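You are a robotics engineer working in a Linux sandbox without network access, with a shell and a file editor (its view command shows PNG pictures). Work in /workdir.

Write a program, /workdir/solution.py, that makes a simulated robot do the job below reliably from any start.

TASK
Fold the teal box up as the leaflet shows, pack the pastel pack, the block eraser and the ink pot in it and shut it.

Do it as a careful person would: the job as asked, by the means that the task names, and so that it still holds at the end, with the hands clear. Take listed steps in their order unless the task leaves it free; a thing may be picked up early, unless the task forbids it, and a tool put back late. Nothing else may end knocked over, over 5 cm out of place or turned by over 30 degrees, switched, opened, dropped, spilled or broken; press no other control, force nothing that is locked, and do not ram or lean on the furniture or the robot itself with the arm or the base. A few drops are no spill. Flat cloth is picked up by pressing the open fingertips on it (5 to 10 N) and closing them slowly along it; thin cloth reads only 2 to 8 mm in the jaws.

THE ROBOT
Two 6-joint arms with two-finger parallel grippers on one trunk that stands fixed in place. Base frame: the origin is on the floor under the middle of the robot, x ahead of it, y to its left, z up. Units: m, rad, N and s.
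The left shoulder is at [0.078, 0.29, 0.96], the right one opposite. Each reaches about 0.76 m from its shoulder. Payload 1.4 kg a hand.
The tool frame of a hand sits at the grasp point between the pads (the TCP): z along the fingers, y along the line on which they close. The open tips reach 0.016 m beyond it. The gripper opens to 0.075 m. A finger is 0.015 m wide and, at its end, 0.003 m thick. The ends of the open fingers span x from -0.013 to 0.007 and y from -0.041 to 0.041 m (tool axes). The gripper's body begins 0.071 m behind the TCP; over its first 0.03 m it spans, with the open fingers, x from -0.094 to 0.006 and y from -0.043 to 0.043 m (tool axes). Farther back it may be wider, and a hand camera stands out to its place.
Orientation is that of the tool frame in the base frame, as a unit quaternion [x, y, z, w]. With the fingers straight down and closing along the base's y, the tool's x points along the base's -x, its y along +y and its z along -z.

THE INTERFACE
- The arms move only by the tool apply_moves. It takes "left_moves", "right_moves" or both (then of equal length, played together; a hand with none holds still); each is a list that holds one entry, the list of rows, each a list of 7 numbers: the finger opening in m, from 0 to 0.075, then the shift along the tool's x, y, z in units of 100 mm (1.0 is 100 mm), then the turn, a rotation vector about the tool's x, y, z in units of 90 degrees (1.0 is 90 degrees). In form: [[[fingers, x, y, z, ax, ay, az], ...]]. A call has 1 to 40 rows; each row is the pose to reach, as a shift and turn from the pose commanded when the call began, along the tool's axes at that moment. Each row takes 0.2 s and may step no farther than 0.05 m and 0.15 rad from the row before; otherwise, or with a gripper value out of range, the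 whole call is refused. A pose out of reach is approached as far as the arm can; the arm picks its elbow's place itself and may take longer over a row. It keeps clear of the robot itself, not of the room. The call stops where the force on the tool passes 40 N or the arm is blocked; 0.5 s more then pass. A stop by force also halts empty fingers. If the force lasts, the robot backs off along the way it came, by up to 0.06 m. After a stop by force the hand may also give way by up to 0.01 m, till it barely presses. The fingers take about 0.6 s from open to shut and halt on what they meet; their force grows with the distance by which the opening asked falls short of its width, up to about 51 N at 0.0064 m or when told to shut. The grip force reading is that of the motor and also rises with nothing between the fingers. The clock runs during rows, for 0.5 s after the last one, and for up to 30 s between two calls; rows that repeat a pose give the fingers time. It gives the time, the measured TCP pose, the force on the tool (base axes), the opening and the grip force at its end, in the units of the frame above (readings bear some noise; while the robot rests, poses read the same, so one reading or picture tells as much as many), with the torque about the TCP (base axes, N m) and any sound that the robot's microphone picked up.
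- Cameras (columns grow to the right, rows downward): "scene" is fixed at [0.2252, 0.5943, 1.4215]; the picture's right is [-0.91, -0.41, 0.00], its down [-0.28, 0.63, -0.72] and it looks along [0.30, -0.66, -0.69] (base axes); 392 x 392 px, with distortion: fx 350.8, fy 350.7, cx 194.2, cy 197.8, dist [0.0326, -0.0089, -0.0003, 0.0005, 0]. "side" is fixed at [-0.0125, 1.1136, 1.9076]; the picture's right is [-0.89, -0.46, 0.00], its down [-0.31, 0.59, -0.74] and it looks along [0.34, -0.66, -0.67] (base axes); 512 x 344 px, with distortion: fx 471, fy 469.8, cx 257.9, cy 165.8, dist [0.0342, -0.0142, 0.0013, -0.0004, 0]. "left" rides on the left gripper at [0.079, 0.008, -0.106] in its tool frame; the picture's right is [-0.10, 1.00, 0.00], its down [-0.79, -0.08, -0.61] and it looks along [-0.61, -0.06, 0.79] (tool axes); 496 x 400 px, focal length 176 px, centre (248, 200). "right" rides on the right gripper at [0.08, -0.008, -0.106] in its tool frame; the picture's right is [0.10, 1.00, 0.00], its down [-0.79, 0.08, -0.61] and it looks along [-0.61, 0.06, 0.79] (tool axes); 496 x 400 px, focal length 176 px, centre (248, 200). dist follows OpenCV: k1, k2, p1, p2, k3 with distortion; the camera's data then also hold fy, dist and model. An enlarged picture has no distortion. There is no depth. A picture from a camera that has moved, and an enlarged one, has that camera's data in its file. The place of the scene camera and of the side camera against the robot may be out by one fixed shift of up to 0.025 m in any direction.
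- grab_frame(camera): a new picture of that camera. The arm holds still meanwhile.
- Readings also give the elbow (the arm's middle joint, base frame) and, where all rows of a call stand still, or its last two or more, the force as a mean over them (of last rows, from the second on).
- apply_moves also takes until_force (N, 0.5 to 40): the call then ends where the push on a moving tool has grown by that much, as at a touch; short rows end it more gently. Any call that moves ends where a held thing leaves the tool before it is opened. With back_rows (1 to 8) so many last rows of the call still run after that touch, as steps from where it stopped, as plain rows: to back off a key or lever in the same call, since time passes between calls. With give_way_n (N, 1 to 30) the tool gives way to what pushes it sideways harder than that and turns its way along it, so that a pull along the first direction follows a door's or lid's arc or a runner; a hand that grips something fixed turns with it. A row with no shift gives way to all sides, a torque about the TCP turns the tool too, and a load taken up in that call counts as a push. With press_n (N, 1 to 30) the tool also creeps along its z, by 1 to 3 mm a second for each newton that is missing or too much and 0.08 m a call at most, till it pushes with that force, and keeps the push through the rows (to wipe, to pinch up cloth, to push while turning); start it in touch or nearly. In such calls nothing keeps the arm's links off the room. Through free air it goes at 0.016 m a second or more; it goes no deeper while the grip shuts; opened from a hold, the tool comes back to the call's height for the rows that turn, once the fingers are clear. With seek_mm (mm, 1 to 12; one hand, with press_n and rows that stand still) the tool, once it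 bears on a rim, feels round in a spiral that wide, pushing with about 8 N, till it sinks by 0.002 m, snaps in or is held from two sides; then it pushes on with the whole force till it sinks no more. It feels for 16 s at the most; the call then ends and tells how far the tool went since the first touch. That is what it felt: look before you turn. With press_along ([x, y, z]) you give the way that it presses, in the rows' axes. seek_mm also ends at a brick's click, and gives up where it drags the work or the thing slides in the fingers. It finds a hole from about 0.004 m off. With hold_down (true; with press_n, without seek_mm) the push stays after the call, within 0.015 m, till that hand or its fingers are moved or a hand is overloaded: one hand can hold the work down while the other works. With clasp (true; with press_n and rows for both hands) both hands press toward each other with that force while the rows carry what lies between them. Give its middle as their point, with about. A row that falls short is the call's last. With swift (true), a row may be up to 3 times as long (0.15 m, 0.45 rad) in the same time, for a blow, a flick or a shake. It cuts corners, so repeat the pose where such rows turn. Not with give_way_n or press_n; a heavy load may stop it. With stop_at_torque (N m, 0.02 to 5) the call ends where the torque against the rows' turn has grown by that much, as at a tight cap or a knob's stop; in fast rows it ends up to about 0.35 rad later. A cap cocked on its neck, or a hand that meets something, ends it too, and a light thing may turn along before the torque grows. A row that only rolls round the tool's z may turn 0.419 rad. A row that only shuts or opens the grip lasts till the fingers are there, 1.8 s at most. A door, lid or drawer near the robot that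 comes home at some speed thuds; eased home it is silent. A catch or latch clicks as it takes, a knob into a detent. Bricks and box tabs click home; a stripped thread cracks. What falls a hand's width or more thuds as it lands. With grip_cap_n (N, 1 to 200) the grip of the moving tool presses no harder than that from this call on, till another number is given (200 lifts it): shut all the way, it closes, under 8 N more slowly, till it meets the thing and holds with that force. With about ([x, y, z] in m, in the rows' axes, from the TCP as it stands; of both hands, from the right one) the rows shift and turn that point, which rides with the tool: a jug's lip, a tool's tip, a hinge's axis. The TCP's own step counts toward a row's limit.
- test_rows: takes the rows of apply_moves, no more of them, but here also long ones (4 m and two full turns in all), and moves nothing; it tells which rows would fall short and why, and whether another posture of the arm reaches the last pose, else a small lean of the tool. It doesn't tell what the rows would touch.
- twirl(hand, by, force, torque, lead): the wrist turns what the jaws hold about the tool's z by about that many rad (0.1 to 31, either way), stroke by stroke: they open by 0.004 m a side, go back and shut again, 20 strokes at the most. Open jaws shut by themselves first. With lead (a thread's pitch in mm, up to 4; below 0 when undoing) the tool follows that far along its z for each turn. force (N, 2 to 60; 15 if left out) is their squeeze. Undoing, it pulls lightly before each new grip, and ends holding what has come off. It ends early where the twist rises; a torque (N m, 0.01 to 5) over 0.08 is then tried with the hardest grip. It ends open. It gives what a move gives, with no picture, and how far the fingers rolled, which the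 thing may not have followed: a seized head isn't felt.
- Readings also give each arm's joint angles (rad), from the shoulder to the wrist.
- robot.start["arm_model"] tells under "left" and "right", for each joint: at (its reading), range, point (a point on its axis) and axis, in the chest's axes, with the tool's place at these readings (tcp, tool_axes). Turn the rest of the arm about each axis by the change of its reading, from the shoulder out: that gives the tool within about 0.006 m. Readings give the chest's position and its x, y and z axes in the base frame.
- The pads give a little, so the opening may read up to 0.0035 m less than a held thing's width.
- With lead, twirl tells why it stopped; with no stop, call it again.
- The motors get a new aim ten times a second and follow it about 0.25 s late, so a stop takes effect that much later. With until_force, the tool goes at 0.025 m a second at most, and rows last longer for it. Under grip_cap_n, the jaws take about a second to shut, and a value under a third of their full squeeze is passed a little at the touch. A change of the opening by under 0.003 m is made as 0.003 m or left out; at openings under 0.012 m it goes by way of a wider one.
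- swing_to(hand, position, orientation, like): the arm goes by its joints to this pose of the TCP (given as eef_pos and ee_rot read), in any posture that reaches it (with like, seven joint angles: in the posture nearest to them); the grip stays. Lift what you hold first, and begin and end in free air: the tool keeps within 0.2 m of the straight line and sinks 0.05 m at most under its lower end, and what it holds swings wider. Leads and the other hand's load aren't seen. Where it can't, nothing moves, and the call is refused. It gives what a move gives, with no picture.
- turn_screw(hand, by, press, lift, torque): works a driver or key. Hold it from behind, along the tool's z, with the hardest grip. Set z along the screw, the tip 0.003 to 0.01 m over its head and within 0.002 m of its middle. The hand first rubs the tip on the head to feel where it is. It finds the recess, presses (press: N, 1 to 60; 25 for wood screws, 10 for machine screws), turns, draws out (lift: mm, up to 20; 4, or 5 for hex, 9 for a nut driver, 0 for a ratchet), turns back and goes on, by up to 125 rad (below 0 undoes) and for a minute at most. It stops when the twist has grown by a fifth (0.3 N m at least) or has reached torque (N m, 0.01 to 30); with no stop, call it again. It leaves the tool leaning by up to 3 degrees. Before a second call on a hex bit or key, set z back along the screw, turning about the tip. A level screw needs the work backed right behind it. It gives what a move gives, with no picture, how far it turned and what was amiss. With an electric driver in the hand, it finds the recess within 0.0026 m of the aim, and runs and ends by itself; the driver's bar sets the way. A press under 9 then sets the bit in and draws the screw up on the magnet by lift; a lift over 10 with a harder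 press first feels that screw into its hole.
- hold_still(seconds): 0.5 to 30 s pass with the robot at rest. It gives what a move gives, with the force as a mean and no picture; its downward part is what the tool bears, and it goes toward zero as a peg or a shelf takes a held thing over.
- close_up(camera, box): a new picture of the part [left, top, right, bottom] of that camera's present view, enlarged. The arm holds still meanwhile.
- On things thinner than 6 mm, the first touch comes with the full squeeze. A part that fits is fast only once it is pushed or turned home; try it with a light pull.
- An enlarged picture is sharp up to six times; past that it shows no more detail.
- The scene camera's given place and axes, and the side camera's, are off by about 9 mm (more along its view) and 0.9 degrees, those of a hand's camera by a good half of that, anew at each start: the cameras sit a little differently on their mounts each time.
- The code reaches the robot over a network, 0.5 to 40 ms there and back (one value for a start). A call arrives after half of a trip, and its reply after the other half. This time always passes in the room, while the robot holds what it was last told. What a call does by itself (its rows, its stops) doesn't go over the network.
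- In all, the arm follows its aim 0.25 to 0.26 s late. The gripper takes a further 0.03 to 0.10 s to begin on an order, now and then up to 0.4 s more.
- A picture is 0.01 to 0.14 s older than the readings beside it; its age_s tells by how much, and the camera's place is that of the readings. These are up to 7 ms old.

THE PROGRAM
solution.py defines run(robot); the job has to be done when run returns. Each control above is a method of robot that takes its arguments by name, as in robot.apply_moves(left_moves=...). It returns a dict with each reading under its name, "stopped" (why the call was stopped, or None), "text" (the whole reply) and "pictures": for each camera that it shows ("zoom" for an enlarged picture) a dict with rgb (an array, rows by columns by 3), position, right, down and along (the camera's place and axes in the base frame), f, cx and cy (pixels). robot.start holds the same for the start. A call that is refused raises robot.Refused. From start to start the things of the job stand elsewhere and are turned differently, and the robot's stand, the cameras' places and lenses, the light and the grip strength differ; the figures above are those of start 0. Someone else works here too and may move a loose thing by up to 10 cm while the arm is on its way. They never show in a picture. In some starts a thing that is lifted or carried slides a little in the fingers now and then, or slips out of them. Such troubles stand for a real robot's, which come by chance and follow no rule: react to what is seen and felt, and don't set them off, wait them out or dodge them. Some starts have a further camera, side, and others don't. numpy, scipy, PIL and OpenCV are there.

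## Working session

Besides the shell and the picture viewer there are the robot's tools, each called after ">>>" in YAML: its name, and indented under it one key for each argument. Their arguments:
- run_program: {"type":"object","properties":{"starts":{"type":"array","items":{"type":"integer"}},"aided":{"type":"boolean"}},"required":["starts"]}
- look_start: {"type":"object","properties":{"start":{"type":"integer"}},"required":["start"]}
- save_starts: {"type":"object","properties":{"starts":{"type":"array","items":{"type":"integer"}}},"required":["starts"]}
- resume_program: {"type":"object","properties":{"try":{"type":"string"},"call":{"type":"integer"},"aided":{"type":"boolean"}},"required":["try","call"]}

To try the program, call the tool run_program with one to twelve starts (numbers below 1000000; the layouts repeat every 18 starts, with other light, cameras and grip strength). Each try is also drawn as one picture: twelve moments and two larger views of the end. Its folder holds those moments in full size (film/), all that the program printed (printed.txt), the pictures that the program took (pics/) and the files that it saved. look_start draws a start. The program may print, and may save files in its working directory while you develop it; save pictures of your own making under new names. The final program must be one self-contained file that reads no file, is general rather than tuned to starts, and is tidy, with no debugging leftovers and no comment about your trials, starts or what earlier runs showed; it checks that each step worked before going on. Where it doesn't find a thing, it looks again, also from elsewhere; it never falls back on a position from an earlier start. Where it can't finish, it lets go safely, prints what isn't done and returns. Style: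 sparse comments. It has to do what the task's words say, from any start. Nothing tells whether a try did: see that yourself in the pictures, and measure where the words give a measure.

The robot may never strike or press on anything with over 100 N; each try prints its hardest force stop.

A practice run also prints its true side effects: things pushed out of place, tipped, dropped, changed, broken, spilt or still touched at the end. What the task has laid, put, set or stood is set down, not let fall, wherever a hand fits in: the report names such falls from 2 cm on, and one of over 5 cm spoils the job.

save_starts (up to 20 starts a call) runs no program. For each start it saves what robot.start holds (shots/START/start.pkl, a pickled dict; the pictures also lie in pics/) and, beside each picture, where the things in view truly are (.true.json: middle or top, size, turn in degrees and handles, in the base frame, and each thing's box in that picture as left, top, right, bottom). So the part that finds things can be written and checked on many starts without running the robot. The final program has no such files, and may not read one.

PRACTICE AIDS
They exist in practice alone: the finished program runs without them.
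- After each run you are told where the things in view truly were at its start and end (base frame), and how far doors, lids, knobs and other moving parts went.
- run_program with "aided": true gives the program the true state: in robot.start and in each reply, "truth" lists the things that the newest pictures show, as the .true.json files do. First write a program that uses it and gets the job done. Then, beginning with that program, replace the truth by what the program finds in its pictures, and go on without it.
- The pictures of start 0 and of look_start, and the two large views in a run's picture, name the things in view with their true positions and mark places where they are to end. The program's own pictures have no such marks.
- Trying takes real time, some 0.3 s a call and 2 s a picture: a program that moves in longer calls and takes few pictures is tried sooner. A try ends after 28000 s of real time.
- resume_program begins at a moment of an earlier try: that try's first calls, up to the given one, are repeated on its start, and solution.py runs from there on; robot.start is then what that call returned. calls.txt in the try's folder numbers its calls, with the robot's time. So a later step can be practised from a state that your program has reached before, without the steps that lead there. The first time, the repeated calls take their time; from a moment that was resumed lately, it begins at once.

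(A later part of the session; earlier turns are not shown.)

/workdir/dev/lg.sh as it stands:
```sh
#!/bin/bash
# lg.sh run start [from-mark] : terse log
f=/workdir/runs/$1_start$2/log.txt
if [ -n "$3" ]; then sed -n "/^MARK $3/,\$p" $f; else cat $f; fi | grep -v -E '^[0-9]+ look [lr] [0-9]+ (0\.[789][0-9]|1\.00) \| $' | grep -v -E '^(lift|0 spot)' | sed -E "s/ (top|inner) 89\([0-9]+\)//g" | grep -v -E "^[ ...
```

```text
truly, parts that move: teal box inner wall turns from 90 (shut) to 0 (open) degrees: 0 at the start, 0 to 111.5 on the way, 93.5 at the end; teal box right front ear turns from 90 (shut) to 0 (open) degrees: -0 at the start, -3.2 to 145.6 on the way, 89.5 at the end; teal box wall top turns from 90 (shut) to 0 (open) degrees: -0 at the start, -0 to 92 on the way, 85.5 at the end; teal box front wall turns from 90 (shut) to 0 (open) degrees: -0 at the start, -0 to 91.6 on the way, 89.3 at the end; teal box left front ear turns from 90 (shut) to 0 (open) degrees: -0 at the start, -1 to 146.7 on the way, 89.5 at the end; teal box left side turns from 90 (shut) to 0 (open) degrees: 0 at the start, 0 to 134.7 on the way, 90 at the end; teal box right side turns from 90 (shut) to 0 (open) degrees: 0 at the start, 0 to 135.9 on the way, 89.3 at the end; teal box left back ear turns from 90 (shut) to 0 (open) degrees: 0 at the start, -1 to 143.4 on the way, 89.3 at the end
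The box is folded, packed and shut.

start 123: the program ran to its end; ended at 989 s after 466 calls; force stops 0; side effects: none; picture: runs/078_start123/film.png
truly, at the start (base frame, m): teal box middle [0.399, 0.13, 0.741], turned -80.0 degrees; pastel pack middle [0.305, -0.082, 0.748], turned -77.0 degrees; teal box inside top [0.401, 0.13, 0.743], turned -80.0 degrees; block eraser middle [0.453, -0.114, 0.748], turned 121.0 degrees; ink pot middle [0.527, -0.081, 0.755], turned 158.0 degrees; teal box right front ear middle [0.335, -0.007, 0.741], turned to -0.0 degrees (shut 90.0, open 0.0); teal box right side middle [0.421, 0.009, 0.741], turned to 0.0 degrees (shut 90.0, open 0.0); teal box inner wall middle [0.266, 0.105, 0.741], turned to 0.0 degrees (shut 90.0, open 0.0); teal box wall top middle [0.29, 0.11, 0.741], turned to -0.0 degrees (shut 90.0, open 0.0); teal box front wall middle [0.315, 0.114, 0.741], turned to -0.0 degrees (shut 90.0, open 0.0); teal box left front ear middle [0.29, 0.235, 0.741], turned to -0.0 degrees (shut 90.0, open 0.0); teal box right back ear middle [0.505, 0.024, 0.741], turned to 0.0 degrees (shut 90.0, open 0.0); teal box left side middle [0.377, 0.251, 0.741], turned to 0.0 degrees (shut 90.0, open 0.0); teal box back wall middle [0.483, 0.145, 0.741], turned to -0.0 degrees (shut 90.0, open 0.0); teal box left back ear middle [0.461, 0.266, 0.741], turned to 0.0 degrees (shut 90.0, open 0.0); teal box right lid wing middle [0.586, 0.049, 0.741], turned to 0.0 degrees (shut 90.0, open 0.0)
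truly, at the end (base frame, m): teal box middle [0.362, 0.089, 0.741], turned -91.0 degrees; pastel pack middle [0.358, 0.042, 0.751], turned -91.0 degrees; teal box inside top [0.364, 0.089, 0.743], turned -91.0 degrees; block eraser middle [0.361, 0.097, 0.751], turned 89.0 degrees; ink pot middle [0.359, 0.144, 0.758], turned 178.0 degrees; folded red t-shirt middle [0.395, 0.42, 0.771], turned -89.0 degrees; folded red t-shirt middle [0.405, 0.424, 0.75], turned -91.0 degrees; teal box left lid wing middle [0.368, 0.186, 0.771], turned to 91.0 degrees (shut 90.0, open 0.0); teal box left side middle [0.364, 0.191, 0.763], turned to 89.1 degrees (shut 90.0, open 0.0); teal box left front ear middle [0.302, 0.165, 0.763], turned to 89.5 degrees (shut 90.0, open 0.0); teal box left back ear middle [0.424, 0.166, 0.763], turned to 89.3 degrees (shut 90.0, open 0.0); teal box wall top middle [0.301, 0.09, 0.785], turned to 86.7 degrees (shut 90.0, open 0.0); teal box lid flap middle [0.31, 0.09, 0.772], turned to 88.0 degrees (shut 90.0, open 0.0); teal box lid middle [0.37, 0.089, 0.787], turned to 91.0 degrees (shut 90.0, open 0.0); teal box front wall middle [0.298, 0.09, 0.763], turned to 89.3 degrees (shut 90.0, open 0.0); teal box inner wall middle [0.305, 0.09, 0.764], turned to 92.4 degrees (shut 90.0, open 0.0)
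truly, parts that move: teal box right front ear turns from 90 (shut) to 0 (open) degrees: -0 at the start, -2.4 to 149.4 on the way, 89.5 at the end; teal box right side turns from 90 (shut) to 0 (open) degrees: 0 at the start, 0 to 135.5 on the way, 89 at the end; teal box inner wall turns from 90 (shut) to 0 (open) degrees: 0 at the start, 0 to 110.6 on the way, 92.4 at the end; teal box wall top turns from 90 (shut) to 0 (open) degrees: -0 at the start, -0 to 94.9 on the way, 86.7 at the end; teal box front wall turns from 90 (shut) to 0 (open) degrees: -0 at the start, -0 to 91.5 on the way, 89.3 at the end; teal box left front ear turns from 90 (shut) to 0 (open) degrees: -0 at the start, -0 to 147.1 on the way, 89.5 at the end; teal box right back ear turns from 90 (shut) to 0 (open) degrees: 0 at the start, -2.4 to 146.5 on the way, 89.3 at the end; teal box left side turns from 90 (shut) to 0 (open) degrees: 0 at the start, 0 to 133.3 on the way, 89.1 at the end
The box is folded, packed and shut.

start 124: the program ran to its end; ended at 1018 s after 496 calls; force stops 0; side effects: none; picture: runs/078_start124/film.png
truly, at the start (base frame, m): teal box middle [0.284, 0.128, 0.741], turned -83.0 degrees; pastel pack middle [0.255, -0.095, 0.748], turned -92.0 degrees; teal box inside top [0.285, 0.128, 0.743], turned -83.0 degrees; block eraser middle [0.362, -0.113, 0.748], turned 58.0 degrees; ink pot middle [0.473, -0.072, 0.755], turned -172.0 degrees; teal box back wall middle [0.369, 0.138, 0.741], turned to -0.0 degrees (shut 90.0, open 0.0); teal box right side middle [0.298, 0.005, 0.741], turned to 0.0 degrees (shut 90.0, open 0.0); teal box front wall middle [0.198, 0.118, 0.741], turned to -0.0 degrees (shut 90.0, open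 0.0); teal box right back ear middle [0.382, 0.015, 0.741], turned to 0.0 degrees (shut 90.0, open 0.0); teal box left side middle [0.269, 0.25, 0.741], turned to 0.0 degrees (shut 90.0, open 0.0); teal box right front ear middle [0.21, -0.004, 0.741], turned to -0.0 degrees (shut 90.0, open 0.0); teal box wall top middle [0.174, 0.115, 0.741], turned to -0.0 degrees (shut 90.0, open 0.0); teal box left back ear middle [0.354, 0.26, 0.741], turned to 0.0 degrees (shut 90.0, open 0.0); teal box lid middle [0.449, 0.147, 0.741], turned to -0.0 degrees (shut 90.0, open 0.0); teal box inner wall middle [0.149, 0.112, 0.741], turned to -0.0 degrees (shut 90.0, open 0.0); teal box left front ear middle [0.182, 0.24, 0.741], turned to -0.0 degrees (shut 90.0, open 0.0)
truly, at the end (base frame, m): teal box middle [0.368, 0.094, 0.741], turned -90.0 degrees; pastel pack middle [0.366, 0.044, 0.751], turned -91.0 degrees; teal box inside top [0.37, 0.094, 0.743], turned -90.0 degrees; block eraser middle [0.365, 0.11, 0.751], turned 60.0 degrees; ink pot middle [0.377, 0.146, 0.758], turned -120.0 degrees; folded red t-shirt middle [0.395, 0.42, 0.771], turned -89.0 degrees; folded red t-shirt middle [0.405, 0.425, 0.75], turned -91.0 degrees; teal box left lid wing middle [0.372, 0.191, 0.77], turned to 90.2 degrees (shut 90.0, open 0.0); teal box left side middle [0.368, 0.196, 0.763], turned to 89.1 degrees (shut 90.0, open 0.0); teal box left front ear middle [0.307, 0.169, 0.763], turned to 89.5 degrees (shut 90.0, open 0.0); teal box left back ear middle [0.429, 0.171, 0.763], turned to 89.3 degrees (shut 90.0, open 0.0); teal box wall top middle [0.307, 0.094, 0.785], turned to 87.9 degrees (shut 90.0, open 0.0); teal box lid flap middle [0.315, 0.094, 0.77], turned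 to 87.6 degrees (shut 90.0, open 0.0); teal box lid middle [0.375, 0.094, 0.786], turned to 91.5 degrees (shut 90.0, open 0.0); teal box front wall middle [0.304, 0.094, 0.763], turned to 89.3 degrees (shut 90.0, open 0.0); teal box inner wall middle [0.311, 0.094, 0.764], turned to 91.1 degrees (shut 90.0, open 0.0)
truly, parts that move: teal box back wall turns from 90 (shut) to 0 (open) degrees: -0 at the start, -0.5 to 90.6 on the way, 86.9 at the end; teal box right side turns from 90 (shut) to 0 (open) degrees: 0 at the start, 0 to 135.4 on the way, 89 at the end; teal box front wall turns from 90 (shut) to 0 (open) degrees: -0 at the start, -0 to 91.5 on the way, 89.3 at the end; teal box right back ear turns from 90 (shut) to 0 (open) degrees: 0 at the start, -2 to 146.3 on the way, 89.3 at the end; teal box left side turns from 90 (shut) to 0 (open) degrees: 0 at the start, 0 to 134.9 on the way, 89.1 at the end; teal box right front ear turns from 90 (shut) to 0 (open) degrees: -0 at the start, -2.1 to 145.7 on the way, 89.5 at the end; teal box wall top turns from 90 (shut) to 0 (open) degrees: -0 at the start, -0 to 95.2 on the way, 87.9 at the end; teal box left back ear turns from 90 (shut) to 0 (open) degrees: 0 at the start, -1.4 to 146.8 on the way, 89.3 at the end
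The box is folded, packed and shut.

start 125: the program ran to its end; ended at 963 s after 468 calls; force stops 0; side effects: none; picture: runs/078_start125/film.png
truly, at the start (base frame, m): teal box middle [0.391, 0.117, 0.741], turned -77.0 degrees; pastel pack middle [0.288, -0.115, 0.748], turned 97.0 degrees; teal box inside top [0.393, 0.118, 0.743], turned -77.0 degrees; block eraser middle [0.521, -0.116, 0.748], turned -92.0 degrees; ink pot middle [0.432, -0.088, 0.755], turned -40.0 degrees; teal box left front ear middle [0.277, 0.216, 0.741], turned to -0.0 degrees (shut 90.0, open 0.0); teal box front wall middle [0.307, 0.097, 0.741], turned to -0.0 degrees (shut 90.0, open 0.0); teal box wall top middle [0.283, 0.092, 0.741], turned to -0.0 degrees (shut 90.0, open 0.0); teal box inner wall middle [0.26, 0.086, 0.741], turned to 0.0 degrees (shut 90.0, open 0.0); teal box left side middle [0.362, 0.237, 0.741], turned to 0.0 degrees (shut 90.0, open 0.0); teal box left back ear middle [0.445, 0.257, 0.741], turned to 0.0 degrees (shut 90.0, open 0.0); teal box back wall middle [0.474, 0.137, 0.741], turned to -0.0 degrees (shut 90.0, open 0.0); teal box right front ear middle [0.334, -0.023, 0.741], turned to -0.0 degrees (shut 90.0, open 0.0); teal box right side middle [0.42, -0.003, 0.741], turned to 0.0 degrees (shut 90.0, open 0.0); folded red t-shirt middle [0.395, 0.42, 0.771], turned -89.0 degrees; teal box right back ear middle [0.502, 0.017, 0.741], turned to 0.0 degrees (shut 90.0, open 0.0)
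truly, at the end (base frame, m): teal box middle [0.363, 0.092, 0.741], turned -91.0 degrees; pastel pack middle [0.355, 0.041, 0.751], turned 88.0 degrees; teal box inside top [0.364, 0.092, 0.743], turned -91.0 degrees; block eraser middle [0.363, 0.096, 0.751], turned -76.0 degrees; ink pot middle [0.357, 0.14, 0.758], turned -2.0 degrees; folded red t-shirt middle [0.395, 0.42, 0.771], turned -89.0 degrees; folded red t-shirt middle [0.405, 0.425, 0.75], turned -91.0 degrees; teal box left lid wing middle [0.369, 0.189, 0.77], turned to 90.1 degrees (shut 90.0, open 0.0); teal box left side middle [0.365, 0.194, 0.763], turned to 89.0 degrees (shut 90.0, open 0.0); teal box left front ear middle [0.304, 0.169, 0.763], turned to 89.5 degrees (shut 90.0, open 0.0); teal box left back ear middle [0.426, 0.168, 0.763], turned to 89.3 degrees (shut 90.0, open 0.0); teal box wall top middle [0.302, 0.094, 0.785], turned to 86.0 degrees (shut 90.0, open 0.0); teal box lid middle [0.37, 0.092, 0.786], turned to 91.5 degrees (shut 90.0, open 0.0); teal box lid flap middle [0.31, 0.094, 0.77], turned to 87.7 degrees (shut 90.0, open 0.0); teal box inner wall middle [0.306, 0.094, 0.764], turned to 93.0 degrees (shut 90.0, open 0.0); teal box front wall middle [0.298, 0.094, 0.763], turned to 89.3 degrees (shut 90.0, open 0.0)
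truly, parts that move: teal box left front ear turns from 90 (shut) to 0 (open) degrees: -0 at the start, -0 to 149 on the way, 89.5 at the end; teal box front wall turns from 90 (shut) to 0 (open) degrees: -0 at the start, -0 to 91.5 on the way, 89.3 at the end; teal box wall top turns from 90 (shut) to 0 (open) degrees: -0 at the start, -0 to 92.9 on the way, 86 at the end; teal box inner wall turns from 90 (shut) to 0 (open) degrees: 0 at the start, 0 to 110.6 on the way, 93 at the end; teal box left side turns from 90 (shut) to 0 (open) degrees: 0 at the start, 0 to 133 on the way, 89 at the end; teal box left back ear turns from 90 (shut) to 0 (open) degrees: 0 at the start, 0 to 147.6 on the way, 89.3 at the end; teal box back wall turns from 90 (shut) to 0 (open) degrees: -0 at the start, -0.7 to 90.6 on the way, 86.9 at the end; teal box right front ear turns from 90 (shut) to 0 (open) degrees: -0 at the start, -1.9 to 144.8 on the way, 89.5 at the end
The box is folded, packed and shut.

start 126: the program ran to its end; ended at 965 s after 471 calls; force stops 0; side effects: none; picture: runs/078_start126/film.png
truly, at the start (base frame, m): teal box middle [0.411, 0.104, 0.741], turned -85.0 degrees; pastel pack middle [0.433, -0.11, 0.748], turned -36.0 degrees; teal box inside top [0.413, 0.104, 0.743], turned -85.0 degrees; block eraser middle [0.319, -0.12, 0.748], turned 38.0 degrees; ink pot middle [0.638, -0.056, 0.755], turned 167.0 degrees; teal box wall top middle [0.301, 0.094, 0.741], turned to -0.0 degrees (shut 90.0, open 0.0); teal box front wall middle [0.325, 0.097, 0.741], turned to -0.0 degrees (shut 90.0, open 0.0); teal box inner wall middle [0.276, 0.092, 0.741], turned to 0.0 degrees (shut 90.0, open 0.0); teal box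 left front ear middle [0.313, 0.219, 0.741], turned to -0.0 degrees (shut 90.0, open 0.0); teal box left side middle [0.4, 0.227, 0.741], turned to 0.0 degrees (shut 90.0, open 0.0); teal box right front ear middle [0.334, -0.026, 0.741], turned to -0.0 degrees (shut 90.0, open 0.0); teal box right side middle [0.422, -0.019, 0.741], turned to 0.0 degrees (shut 90.0, open 0.0); teal box back wall middle [0.496, 0.112, 0.741], turned to -0.0 degrees (shut 90.0, open 0.0); teal box left back ear middle [0.485, 0.234, 0.741], turned to 0.0 degrees (shut 90.0, open 0.0); teal box right back ear middle [0.506, -0.011, 0.741], turned to 0.0 degrees (shut 90.0, open 0.0); teal box lid middle [0.577, 0.119, 0.741], turned to -0.0 degrees (shut 90.0, open 0.0)
truly, at the end (base frame, m): teal box middle [0.354, 0.104, 0.741], turned -87.0 degrees; pastel pack middle [0.354, 0.055, 0.751], turned -87.0 degrees; teal box inside top [0.356, 0.104, 0.743], turned -87.0 degrees; block eraser middle [0.343, 0.111, 0.751], turned -102.0 degrees; ink pot middle [0.347, 0.169, 0.758], turned -88.0 degrees; folded red t-shirt middle [0.445, 0.42, 0.771], turned -89.0 degrees; folded red t-shirt middle [0.455, 0.425, 0.75], turned -91.0 degrees; teal box left lid wing middle [0.352, 0.201, 0.771], turned to 90.5 degrees (shut 90.0, open 0.0); teal box left side middle [0.348, 0.206, 0.763], turned to 89.0 degrees (shut 90.0, open 0.0); teal box left front ear middle [0.289, 0.175, 0.763], turned to 89.5 degrees (shut 90.0, open 0.0); teal box left back ear middle [0.411, 0.185, 0.763], turned to 89.3 degrees (shut 90.0, open 0.0); teal box wall top middle [0.293, 0.101, 0.785], turned to 84.3 degrees (shut 90.0, open 0.0); teal box lid flap middle [0.301, 0.101, 0.771], turned to 88.0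 degrees (shut 90.0, open 0.0); teal box lid middle [0.361, 0.105, 0.786], turned to 91.1 degrees (shut 90.0, open 0.0); teal box inner wall middle [0.297, 0.101, 0.764], turned to 94.7 degrees (shut 90.0, open 0.0); teal box front wall middle [0.29, 0.101, 0.763], turned to 89.3 degrees (shut 90.0, open 0.0)
truly, parts that move: teal box wall top turns from 90 (shut) to 0 (open) degrees: -0 at the start, -0 to 93.5 on the way, 84.3 at the end; teal box front wall turns from 90 (shut) to 0 (open) degrees: -0 at the start, -0 to 91.5 on the way, 89.3 at the end; teal box inner wall turns from 90 (shut) to 0 (open) degrees: 0 at the start, 0 to 110.4 on the way, 94.7 at the end; teal box left front ear turns from 90 (shut) to 0 (open) degrees: -0 at the start, -1.9 to 144.1 on the way, 89.5 at the end; teal box left side turns from 90 (shut) to 0 (open) degrees: 0 at the start, 0 to 135.3 on the way, 89 at the end; teal box right front ear turns from 90 (shut) to 0 (open) degrees: -0 at the start, -2.7 to 146.4 on the way, 89.5 at the end; teal box right side turns from 90 (shut) to 0 (open) degrees: 0 at the start, 0 to 135.7 on the way, 89 at the end; teal box back wall turns from 90 (shut) to 0 (open) degrees: -0 at the start, -0.7 to 90.6 on the way, 86.9 at the end
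The box is folded, packed and shut.

start 127: the program ran to its end; ended at 1110 s after 535 calls; force stops 0; side effects: none; picture: runs/078_start127/film.png
truly, at the start (base frame, m): teal box middle [0.458, 0.07, 0.741], turned -98.0 degrees; pastel pack middle [0.592, -0.158, 0.748], turned 8.0 degrees; teal box inside top [0.459, 0.07, 0.743], turned -98.0 degrees; block eraser middle [0.444, -0.137, 0.748], turned -69.0 degrees; ink pot middle [0.689, -0.136, 0.755], turned -34.0 degrees; teal box inner wall middle [0.324, 0.088, 0.741], turned to 0.0 degrees (shut 90.0, open 0.0); teal box wall top middle [0.348, 0.085, 0.741], turned to -0.0 degrees (shut 90.0, open 0.0); teal box front wall middle [0.373, 0.081, 0.741], turned to -0.0 degrees (shut 90.0, open 0.0); teal box right front ear middle [0.354, -0.04, 0.741], turned to -0.0 degrees (shut 90.0, open 0.0); teal box right side middle [0.441, -0.052, 0.741], turned to 0.0 degrees (shut 90.0, open 0.0); teal box left front ear middle [0.387, 0.204, 0.741], turned to -0.0 degrees (shut 90.0, open 0.0); teal box right back ear middle [0.526, -0.063, 0.741], turned to 0.0 degrees (shut 90.0, open 0.0); teal box left side middle [0.474, 0.192, 0.741], turned to 0.0 degrees (shut 90.0, open 0.0); teal box back wall middle [0.543, 0.059, 0.741], turned to -0.0 degrees (shut 90.0, open 0.0); teal box right lid wing middle [0.61, -0.064, 0.741], turned to 0.0 degrees (shut 90.0, open 0.0); teal box left back ear middle [0.558, 0.181, 0.741], turned to 0.0 degrees (shut 90.0, open 0.0)
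truly, at the end (base frame, m): teal box middle [0.36, 0.109, 0.741], turned -88.0 degrees; pastel pack middle [0.362, 0.059, 0.751], turned -89.0 degrees; teal box inside top [0.361, 0.109, 0.743], turned -88.0 degrees; block eraser middle [0.362, 0.117, 0.751], turned -118.0 degrees; ink pot middle [0.374, 0.161, 0.758], turned -29.0 degrees; teal box left lid wing middle [0.36, 0.206, 0.77], turned to 90.2 degrees (shut 90.0, open 0.0); teal box left side middle [0.356, 0.211, 0.763], turned to 89.3 degrees (shut 90.0, open 0.0); folded red t-shirt middle [0.495, 0.37, 0.771], turned -89.0 degrees; teal box left front ear middle [0.296, 0.182, 0.763], turned to 89.5 degrees (shut 90.0, open 0.0); folded red t-shirt middle [0.505, 0.374, 0.75], turned -91.0 degrees; teal box left back ear middle [0.418, 0.189, 0.763], turned to 89.3 degrees (shut 90.0, open 0.0); teal box wall top middle [0.299, 0.107, 0.785], turned to 88.0 degrees (shut 90.0, open 0.0); teal box lid middle [0.367, 0.11, 0.786], turned to 91.4 degrees (shut 90.0, open 0.0); teal box lid flap middle [0.307, 0.107, 0.771], turned to 87.7 degrees (shut 90.0, open 0.0); teal box front wall middle [0.295, 0.107, 0.763], turned to 89.3 degrees (shut 90.0, open 0.0); teal box inner wall middle [0.302, 0.107, 0.764], turned to 91.0 degrees (shut 90.0, open 0.0)
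truly, parts that move: teal box inner wall turns from 90 (shut) to 0 (open) degrees: 0 at the start, 0 to 110.3 on the way, 91 at the end; teal box wall top turns from 90 (shut) to 0 (open) degrees: -0 at the start, -0 to 97.5 on the way, 88 at the end; teal box front wall turns from 90 (shut) to 0 (open) degrees: -0 at the start, -0 to 91.5 on the way, 89.3 at the end; teal box right front ear turns from 90 (shut) to 0 (open) degrees: -0 at the start, -2.6 to 147 on the way, 89.5 at the end; teal box right side turns from 90 (shut) to 0 (open) degrees: 0 at the start, 0 to 135.6 on the way, 89.4 at the end; teal box left front ear turns from 90 (shut) to 0 (open) degrees: -0 at the start, -2.8 to 144.6 on the way, 89.5 at the end; teal box right back ear turns from 90 (shut) to 0 (open) degrees: 0 at the start, -2.6 to 147.1 on the way, 89.3 at the end; teal box left side turns from 90 (shut) to 0 (open) degrees: 0 at the start, 0 to 135.7 on the way, 89.3 at the end
The box is folded, packed and shut.

start 128: the program ran to its end; ended at 957 s after 471 calls; force stops 0; side effects: none; picture: runs/078_start128/film.png
truly, at the start (base frame, m): teal box middle [0.408, 0.099, 0.741], turned -61.0 degrees; pastel pack middle [0.295, -0.12, 0.748], turned -59.0 degrees; teal box inside top [0.41, 0.1, 0.743], turned -61.0 degrees; block eraser middle [0.523, -0.106, 0.748], turned -145.0 degrees; ink pot middle [0.588, -0.108, 0.755], turned -59.0 degrees; teal box right front ear middle [0.392, -0.051, 0.741], turned to -0.0 degrees (shut 90.0, open 0.0); teal box left front ear middle [0.272, 0.163, 0.741], turned to -0.0 degrees (shut 90.0, open 0.0); teal box left side middle [0.348, 0.206, 0.741], turned to 0.0 degrees (shut 90.0, open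 0.0); teal box front wall middle [0.334, 0.057, 0.741], turned to -0.0 degrees (shut 90.0, open 0.0); teal box wall top middle [0.312, 0.045, 0.741], turned to -0.0 degrees (shut 90.0, open 0.0); teal box inner wall middle [0.291, 0.033, 0.741], turned to 0.0 degrees (shut 90.0, open 0.0); teal box right side middle [0.469, -0.008, 0.741], turned to 0.0 degrees (shut 90.0, open 0.0); teal box left back ear middle [0.422, 0.248, 0.741], turned to 0.0 degrees (shut 90.0, open 0.0); teal box back wall middle [0.483, 0.141, 0.741], turned to -0.0 degrees (shut 90.0, open 0.0); teal box right back ear middle [0.543, 0.034, 0.741], turned to 0.0 degrees (shut 90.0, open 0.0); teal box left lid wing middle [0.5, 0.28, 0.741], turned to 0.0 degrees (shut 90.0, open 0.0)
truly, at the end (base frame, m): teal box middle [0.365, 0.094, 0.741], turned -91.0 degrees; pastel pack middle [0.36, 0.045, 0.751], turned -91.0 degrees; teal box inside top [0.367, 0.094, 0.743], turned -91.0 degrees; block eraser middle [0.372, 0.099, 0.751], turned 89.0 degrees; ink pot middle [0.364, 0.15, 0.758], turned -16.0 degrees; folded red t-shirt middle [0.445, 0.42, 0.771], turned -89.0 degrees; folded red t-shirt middle [0.455, 0.424, 0.75], turned -91.0 degrees; teal box left lid wing middle [0.371, 0.19, 0.77], turned to 91.4 degrees (shut 90.0, open 0.0); teal box left side middle [0.367, 0.196, 0.763], turned to 89.7 degrees (shut 90.0, open 0.0); teal box left front ear middle [0.306, 0.17, 0.763], turned to 89.5 degrees (shut 90.0, open 0.0); teal box left back ear middle [0.428, 0.17, 0.763], turned to 89.3 degrees (shut 90.0, open 0.0); teal box wall top middle [0.304, 0.095, 0.785], turned to 86.0 degrees (shut 90.0, open 0.0); teal box lid flap middle [0.312, 0.095, 0.77], turned to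 87.5 degrees (shut 90.0, open 0.0); teal box lid middle [0.372, 0.094, 0.786], turned to 91.7 degrees (shut 90.0, open 0.0); teal box front wall middle [0.301, 0.095, 0.763], turned to 89.3 degrees (shut 90.0, open 0.0); teal box inner wall middle [0.308, 0.095, 0.764], turned to 93.1 degrees (shut 90.0, open 0.0)
truly, parts that move: teal box right front ear turns from 90 (shut) to 0 (open) degrees: -0 at the start, -3.6 to 147.8 on the way, 89.5 at the end; teal box left front ear turns from 90 (shut) to 0 (open) degrees: -0 at the start, -0 to 145.3 on the way, 89.5 at the end; teal box left side turns from 90 (shut) to 0 (open) degrees: 0 at the start, 0 to 134 on the way, 89.7 at the end; teal box front wall turns from 90 (shut) to 0 (open) degrees: -0 at the start, -0 to 91.5 on the way, 89.3 at the end; teal box wall top turns from 90 (shut) to 0 (open) degrees: -0 at the start, -0 to 93.4 on the way, 86 at the end; teal box inner wall turns from 90 (shut) to 0 (open) degrees: 0 at the start, 0 to 110.4 on the way, 93.1 at the end; teal box right side turns from 90 (shut) to 0 (open) degrees: 0 at the start, 0 to 136.1 on the way, 89 at the end; teal box left back ear turns from 90 (shut) to 0 (open) degrees: 0 at the start, 0 to 147.9 on the way, 89.3 at the end
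The box is folded, packed and shut.

start 129: the program ran to its end; ended at 1111 s after 528 calls; force stops 0; side effects: none; picture: runs/078_start129/film.png
truly, at the start (base frame, m): teal box middle [0.388, 0.128, 0.741], turned -123.0 degrees; pastel pack middle [0.601, -0.08, 0.75], turned 126.0 degrees; teal box inside top [0.39, 0.127, 0.743], turned -123.0 degrees; block eraser middle [0.405, -0.102, 0.748], turned 88.0 degrees; ink pot middle [0.501, -0.127, 0.755], turned 72.0 degrees; teal box front wall middle [0.317, 0.175, 0.741], turned to 0.0 degrees (shut 90.0, open 0.0); teal box wall top middle [0.296, 0.189, 0.741], turned to 0.0 degrees (shut 90.0, open 0.0); teal box right front ear middle [0.247, 0.074, 0.741], turned to 0.0 degrees (shut 90.0, open 0.0); teal box inner wall middle [0.275, 0.202, 0.741], turned to 0.0 degrees (shut 90.0, open 0.0); teal box right side middle [0.321, 0.025, 0.741], turned to 0.0 degrees (shut 90.0, open 0.0); teal box back wall middle [0.46, 0.081, 0.742], turned to 0.0 degrees (shut 90.0, open 0.0); teal box left front ear middle [0.382, 0.279, 0.741], turned to -0.0 degrees (shut 90.0, open 0.0); teal box right back ear middle [0.392, -0.021, 0.741], turned to 0.0 degrees (shut 90.0, open 0.0); teal box left side middle [0.456, 0.231, 0.741], turned to -0.0 degrees (shut 90.0, open 0.0); teal box left back ear middle [0.527, 0.184, 0.742], turned to 0.0 degrees (shut 90.0, open 0.0); teal box lid middle [0.527, 0.037, 0.741], turned to -0.0 degrees (shut 90.0, open 0.0)
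truly, at the end (base frame, m): teal box middle [0.359, 0.118, 0.741], turned -91.0 degrees; pastel pack middle [0.363, 0.069, 0.751], turned 91.0 degrees; teal box inside top [0.361, 0.117, 0.743], turned -91.0 degrees; block eraser middle [0.355, 0.123, 0.751], turned 103.0 degrees; ink pot middle [0.347, 0.173, 0.758], turned 73.0 degrees; folded red t-shirt middle [0.445, 0.42, 0.771], turned -89.0 degrees; folded red t-shirt middle [0.455, 0.425, 0.75], turned -91.0 degrees; teal box left lid wing middle [0.365, 0.214, 0.771], turned to 90.6 degrees (shut 90.0, open 0.0); teal box left side middle [0.361, 0.219, 0.763], turned to 89.0 degrees (shut 90.0, open 0.0); teal box left front ear middle [0.3, 0.193, 0.763], turned to 89.5 degrees (shut 90.0, open 0.0); teal box left back ear middle [0.422, 0.194, 0.763], turned to 89.3 degrees (shut 90.0, open 0.0); teal box wall top middle [0.298, 0.119, 0.785], turned to 87.2 degrees (shut 90.0, open 0.0); teal box lid flap middle [0.307, 0.119, 0.772], turned to 88.1 degrees (shut 90.0, open 0.0); teal box lid middle [0.367, 0.117, 0.787], turned to 90.9 degrees (shut 90.0, open 0.0); teal box front wall middle [0.295, 0.119, 0.763], turned to 89.3 degrees (shut 90.0, open 0.0); teal box inner wall middle [0.302, 0.119, 0.764], turned to 91.8 degrees (shut 90.0, open 0.0)
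truly, parts that move: teal box front wall turns from 90 (shut) to 0 (open) degrees: 0 at the start, 0 to 91.5 on the way, 89.3 at the end; teal box wall top turns from 90 (shut) to 0 (open) degrees: 0 at the start, 0 to 94 on the way, 87.2 at the end; teal box right front ear turns from 90 (shut) to 0 (open) degrees: 0 at the start, -2.9 to 144.3 on the way, 89.5 at the end; teal box inner wall turns from 90 (shut) to 0 (open) degrees: 0 at the start, 0 to 110.4 on the way, 91.8 at the end; teal box right side turns from 90 (shut) to 0 (open) degrees: 0 at the start, 0 to 135.8 on the way, 89 at the end; teal box back wall turns from 90 (shut) to 0 (open) degrees: 0 at the start, -0.7 to 90.6 on the way, 86.9 at the end; teal box left front ear turns from 90 (shut) to 0 (open) degrees: -0 at the start, -0 to 146.7 on the way, 89.5 at the end; teal box right back ear turns from 90 (shut) to 0 (open) degrees: 0 at the start, -2.9 to 145.6 on the way, 89.3 at the end
The box is folded, packed and shut.

start 130: the program ran to its end; ended at 1124 s after 561 calls; force stops 0; side effects: none; picture: runs/078_start130/film.png
truly, at the start (base frame, m): teal box middle [0.5, 0.12, 0.741], turned -74.0 degrees; pastel pack middle [0.429, -0.11, 0.748], turned -114.0 degrees; teal box inside top [0.501, 0.12, 0.743], turned -74.0 degrees; block eraser middle [0.705, -0.044, 0.748], turned -92.0 degrees; ink pot middle [0.622, -0.057, 0.755], turned -64.0 degrees; teal box right front ear middle [0.448, -0.023, 0.741], turned to -0.0 degrees (shut 90.0, open 0.0); teal box inner wall middle [0.37, 0.083, 0.741], turned to 0.0 degrees (shut 90.0, open 0.0); teal box wall top middle [0.393, 0.09, 0.741], turned to -0.0 degrees (shut 90.0, open 0.0);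 teal box left front ear middle [0.382, 0.214, 0.741], turned to -0.0 degrees (shut 90.0, open 0.0); teal box front wall middle [0.417, 0.096, 0.741], turned to -0.0 degrees (shut 90.0, open 0.0); teal box left side middle [0.466, 0.238, 0.741], turned to 0.0 degrees (shut 90.0, open 0.0); teal box right side middle [0.533, 0.001, 0.741], turned to 0.0 degrees (shut 90.0, open 0.0); teal box left back ear middle [0.548, 0.261, 0.741], turned to 0.0 degrees (shut 90.0, open 0.0); teal box back wall middle [0.582, 0.143, 0.741], turned to -0.0 degrees (shut 90.0, open 0.0); teal box right back ear middle [0.615, 0.024, 0.741], turned to 0.0 degrees (shut 90.0, open 0.0); folded red t-shirt middle [0.545, 0.42, 0.771], turned -89.0 degrees
truly, at the end (base frame, m): teal box middle [0.384, 0.115, 0.741], turned -89.0 degrees; pastel pack middle [0.393, 0.067, 0.751], turned -90.0 degrees; teal box inside top [0.385, 0.115, 0.743], turned -89.0 degrees; block eraser middle [0.375, 0.124, 0.751], turned -15.0 degrees; ink pot middle [0.381, 0.173, 0.758], turned 0.0 degrees; teal box left lid wing middle [0.387, 0.212, 0.769], turned to 90.5 degrees (shut 90.0, open 0.0); teal box left side middle [0.382, 0.217, 0.763], turned to 89.5 degrees (shut 90.0, open 0.0); teal box left front ear middle [0.322, 0.189, 0.763], turned to 89.5 degrees (shut 90.0, open 0.0); folded red t-shirt middle [0.545, 0.42, 0.771], turned -89.0 degrees; teal box left back ear middle [0.444, 0.193, 0.763], turned to 89.3 degrees (shut 90.0, open 0.0); teal box wall top middle [0.322, 0.114, 0.785], turned to 88.5 degrees (shut 90.0, open 0.0); folded red t-shirt middle [0.555, 0.424, 0.75], turned -91.0 degrees; teal box lid flap middle [0.331, 0.114, 0.768], turned to 86.8 degrees (shut 90.0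, open 0.0); teal box lid middle [0.391, 0.115, 0.785], turned to 92.6 degrees (shut 90.0, open 0.0); teal box front wall middle [0.319, 0.114, 0.763], turned to 89.3 degrees (shut 90.0, open 0.0); teal box inner wall middle [0.326, 0.114, 0.764], turned to 90.6 degrees (shut 90.0, open 0.0)
truly, parts that move: teal box right front ear turns from 90 (shut) to 0 (open) degrees: -0 at the start, -3.6 to 146.8 on the way, 89.5 at the end; teal box inner wall turns from 90 (shut) to 0 (open) degrees: 0 at the start, 0 to 109.4 on the way, 90.6 at the end; teal box wall top turns from 90 (shut) to 0 (open) degrees: -0 at the start, -0 to 96.8 on the way, 88.5 at the end; teal box left front ear turns from 90 (shut) to 0 (open) degrees: -0 at the start, -1.1 to 145 on the way, 89.5 at the end; teal box front wall turns from 90 (shut) to 0 (open) degrees: -0 at the start, -0.1 to 91.5 on the way, 89.3 at the end; teal box left side turns from 90 (shut) to 0 (open) degrees: 0 at the start, 0 to 134.8 on the way, 89.5 at the end; teal box right side turns from 90 (shut) to 0 (open) degrees: 0 at the start, 0 to 136.1 on the way, 89.6 at the end; teal box left back ear turns from 90 (shut) to 0 (open) degrees: 0 at the start, -1.1 to 148.1 on the way, 89.3 at the end
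The box is folded, packed and shut.

start 131: the program ran to its end; ended at 1126 s after 534 calls; force stops 0; side effects: none; picture: runs/078_start131/film.png
truly, at the start (base frame, m): teal box middle [0.379, 0.107, 0.741], turned -84.0 degrees; pastel pack middle [0.395, -0.077, 0.748], turned 130.0 degrees; teal box inside top [0.381, 0.108, 0.743], turned -84.0 degrees; block eraser middle [0.549, -0.085, 0.748], turned 147.0 degrees; ink pot middle [0.652, -0.001, 0.755], turned 108.0 degrees; teal box front wall middle [0.294, 0.098, 0.741], turned to -0.0 degrees (shut 90.0, open 0.0); teal box right front ear middle [0.305, -0.024, 0.741], turned to -0.0 degrees (shut 90.0, open 0.0); teal box wall top middle [0.269, 0.095, 0.741], turned to -0.0 degrees (shut 90.0, open 0.0); teal box right side middle [0.392, -0.015, 0.741], turned to 0.0 degrees (shut 90.0, open 0.0); teal box left front ear middle [0.278, 0.22, 0.741], turned to -0.0 degrees (shut 90.0, open 0.0); teal box inner wall middle [0.245, 0.093, 0.741], turned to -0.0 degrees (shut 90.0, open 0.0); teal box left side middle [0.365, 0.23, 0.741], turned to 0.0 degrees (shut 90.0, open 0.0); teal box right back ear middle [0.477, -0.006, 0.741], turned to 0.0 degrees (shut 90.0, open 0.0); teal box back wall middle [0.464, 0.117, 0.741], turned to -0.0 degrees (shut 90.0, open 0.0); teal box left back ear middle [0.45, 0.239, 0.741], turned to 0.0 degrees (shut 90.0, open 0.0); teal box right lid wing middle [0.559, 0.014, 0.741], turned to 0.0 degrees (shut 90.0, open 0.0)
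truly, at the end (base frame, m): teal box middle [0.351, 0.108, 0.741], turned -87.0 degrees; pastel pack middle [0.346, 0.058, 0.751], turned 92.0 degrees; teal box inside top [0.352, 0.108, 0.743], turned -87.0 degrees; block eraser middle [0.348, 0.111, 0.751], turned 122.0 degrees; ink pot middle [0.333, 0.158, 0.758], turned -179.0 degrees; teal box left lid wing middle [0.35, 0.205, 0.77], turned to 90.2 degrees (shut 90.0, open 0.0); teal box left side middle [0.345, 0.209, 0.763], turned to 89.1 degrees (shut 90.0, open 0.0); teal box left front ear middle [0.286, 0.179, 0.763], turned to 89.5 degrees (shut 90.0, open 0.0); folded red t-shirt middle [0.495, 0.47, 0.771], turned -89.0 degrees; teal box left back ear middle [0.408, 0.188, 0.763], turned to 89.3 degrees (shut 90.0, open 0.0); folded red t-shirt middle [0.505, 0.474, 0.75], turned -91.0 degrees; teal box wall top middle [0.29, 0.105, 0.785], turned to 84.2 degrees (shut 90.0, open 0.0); teal box lid middle [0.358, 0.108, 0.786], turned to 91.9 degrees (shut 90.0, open 0.0); teal box lid flap middle [0.298, 0.105, 0.77], turned to 87.4 degrees (shut 90.0, open 0.0); teal box inner wall middle [0.294, 0.105, 0.764], turned to 94.8 degrees (shut 90.0, open 0.0); teal box front wall middle [0.286, 0.104, 0.763], turned to 89.3 degrees (shut 90.0, open 0.0)
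truly, parts that move: teal box front wall turns from 90 (shut) to 0 (open) degrees: -0 at the start, -0 to 91.5 on the way, 89.3 at the end; teal box right front ear turns from 90 (shut) to 0 (open) degrees: -0 at the start, -2.2 to 147.8 on the way, 89.5 at the end; teal box wall top turns from 90 (shut) to 0 (open) degrees: -0 at the start, -0 to 94.7 on the way, 84.2 at the end; teal box right side turns from 90 (shut) to 0 (open) degrees: 0 at the start, 0 to 135.4 on the way, 89 at the end; teal box left front ear turns from 90 (shut) to 0 (open) degrees: -0 at the start, -1.6 to 144.5 on the way, 89.5 at the end; teal box inner wall turns from 90 (shut) to 0 (open) degrees: -0 at the start, -0 to 110.7 on the way, 94.8 at the end; teal box left side turns from 90 (shut) to 0 (open) degrees: 0 at the start, 0 to 135.1 on the way, 89.1 at the end; teal box right back ear turns from 90 (shut) to 0 (open) degrees: 0 at the start, -2.2 to 146.1 on the way, 89.3 at the end
The box is folded, packed and shut.
```

```bash
cd /workdir && for s in 120 121 122 123 124 125 126 127 128 129 130 131; do echo "== $s $(grep -c '>>' runs/078_start$s/log.txt)"; grep -E '>>|!!|MOVED shirt' runs/078_start$s/log.txt | grep -v -E 'held thing left|heard: (a )?click' | cut -c1-230; done
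```

```text
== 120 7
118 carried l@62,-151,27 e2,0,-2 f0,-1,2 g2 | box 0.419 0.111 -158 t0 MOVED shirt -3,4,2
   >> 146 right hand out of reach, approached as far as the arm can: row 1 (row 1: the arm would meet the robot's body; short by 0.02 m and 0.017 rad)
146 !! fold in the right front ear: a move was cut short  | RS 92 RFE 8
   >> 163 right hand out of reach, approached as far as the arm can: row 4 (row 4: the arm would meet the robot's body; short by 0.004 m and 0.0 rad)
163 !! fold in the right front ear: a move was cut short  | RS 78
211 rolled l@46,81,15 e2,0,-11 f1,0,-4 g4 | MOVED shirt 5,4,-3 LBE 121 LS 79
236 rolled l@-55,69,27 e-1,-1,-2 f3,-2,-6 g5 | MOVED shirt -3,8,10 LS 92 LFE 94
325 carried l@-15,79,26 e-2,1,-1 f0,0,0 g2 | box 0.317 0.100 -5 t0 MOVED shirt 0,6,-4
== 121 4
   >> 44 stopped in row 3 (right hand): the arm was blocked (hand on something outside); the commanded pose is now the measured one
44 !! fold up the right side: a move was cut short  | RS 15
442 !! pack the things: the ink pot found no place in the box  | 
== 122 5
== 123 5
== 124 3
== 125 4
== 126 4
== 127 7
== 128 3
== 129 3
== 130 3
== 131 3
```

```bash
cd /workdir && W=170 dev/lg.sh 078 121 11 | head -60; echo; grep -E "spot|took|put" runs/078_start120/log.txt | tail -14 | cut -c1-120
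```

```text
MARK 11 386 t777 {'front': 89, 'top': 86, 'inner': 93, 'LFE': 90, 'LS': 90, 'RFE': 90, 'back': 38, 'RS': 89, 'LBE': 88, 'RBE': 87, 'RW': 103, 'flap': 65, 'LW': 92}
berth 365,120 0.0 gain 0.062
394 carried l@46,103,25 e-1,0,-3 f0,0,1 g2 | box 0.358 0.117 -2 t0
  drop 5
  drop 10
plan pastel pack 6 45 67/8 0/8 5,-49
402 look r 90 0.66 | 
402 spot r pack 0.93 -52,-175,-24 err -1,-5,-1
402 spot r eraser 0.76 216,-177,146 err -10,-10,-8
402 spot r pot 0.78 41,-214,97 err -5,-7,0
  drop 6
plan pastel pack 6 45 66/4 0/4 5,-49
407 took r@-52,-172,0 e0,3,-2 f0,0,0 g45 | 
408 over r@7,-48,60 e2,1,0 f0,0,0 g45 | 
409 look r 94 0.66 | 
412 put r@7,-48,6 e2,1,1 f0,0,-2 g45 | 
416 look r 152 0.64 | 
416 spot r pack 0.91 8,-50,-91 err 1,-1,-2
416 spot r eraser 0.57 226,-171,162 err 1,-3,8
416 spot r pot 0.58 45,-208,-168 err -1,-1,5
MARK 12 416 t836 {'front': 89, 'top': 86, 'inner': 93, 'LFE': 90, 'LS': 90, 'RFE': 90, 'back': 38, 'RS': 89, 'LBE': 88, 'RBE': 87, 'RW': 103, 'flap': 65, 'LW': 92}
  drop 8
  drop 8
plan block eraser 6 28 56/24 15/24 5,7
419 look r 79 0.62 | 
419 spot r eraser 0.93 217,-162,156 err -9,5,2
419 spot r pot 0.00 
  drop 8
plan block eraser 6 28 66/28 15/28 5,7
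422 took r@219,-159,8 e2,3,6 f1,0,-3 g27 | 
423 over r@8,11,62 e3,4,2 f0,0,0 g27 | 
424 look r 140 0.69 | 
427 put r@6,9,8 e1,2,3 f1,0,-3 g27 | 
431 look r 168 0.78 LW 95(92) | 
431 spot r pack 0.92 8,-50,-91 err 1,-1,-2
431 spot r eraser 0.87 -2,9,-76 err 1,1,-0
431 spot r pot 0.71 45,-207,93 err -1,0,-4
MARK 13 431 t867 {'front': 89, 'top': 86, 'inner': 93, 'LFE': 90, 'LS': 90, 'RFE': 90, 'back': 38, 'RS': 89, 'LBE': 88, 'RBE': 87, 'RW': 103, 'flap': 65, 'LW': 92}
  drop 7
  drop 7
plan ink pot 6 32 8/20 75/20 -3,56
434 look r 158 0.77 LW 96(92) | 
434 spot r eraser 0.72 3,46,13 err 6,38,89
434 spot r pot 0.74 46,-207,-82 err -1,0,1
  drop 6
plan ink pot 6 32 8/12 -255/12 13,0
439 took r@47,-207,3 e1,0,1 f0,0,-1 g34 | 
440 over r@19,7,63 e6,7,3 f-1,-1,1 g34 | 
441 look r 42 0.28 LW 95(92) lid 2(-0) | 
442 !! pack the things: the ink pot found no place in the box  | 
450 spot r pack 0.92 10,-44,-90 err 3,4,-1
450 spot r eraser 0.89 0,14,-77 err 3,6,-1
450 spot r pot 0.51 50,-202,-81 err 2,1,-0
452 look r 222 0.65 | 
452 spot r pack 0.93 10,-47,-89 err 2,2,-0
452 spot r eraser 0.89 -2,11,-75 err 1,3,1
452 spot r pot 0.53 52,-203,-79 err 3,-1,2
berth 373,130 0.0 gain 0.015
460 carried l@11,110,26 e-1,-1,-1 f1,1,1 g2 | box 0.367 0.122 -2 t0
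462 look l 149 0.81 flap 62(65) | 

473 spot r eraser 0.92 -20,-266,8 err 2,-2,2
473 spot r pot 0.78 6,-334,-175 err 4,-3,1
476 took r@-22,-265,-1 e-2,0,-3 f0,0,0 g27 | 
480 put r@-7,7,1 e4,0,-4 f0,0,-1 g27 | 
484 spot r pack 0.88 -2,-48,-91 err 2,0,0
484 spot r eraser 0.89 -6,9,-92 err 2,2,-1
484 spot r pot 0.74 3,-327,-78 err 0,3,8
487 spot r eraser 0.61 -6,34,91 err 2,27,2
487 spot r pot 0.80 3,-331,95 err 1,-1,1
490 took r@3,-331,0 e-1,0,-2 f0,0,0 g34 | 
495 put r@-12,49,4 e-1,0,-1 f0,0,-2 g34 | 
499 spot r pack 0.90 -4,-48,-90 err 1,0,-0
499 spot r eraser 0.90 -8,9,-91 err -1,2,0
499 spot r pot 0.73 -12,49,-78 err 0,2,11
```

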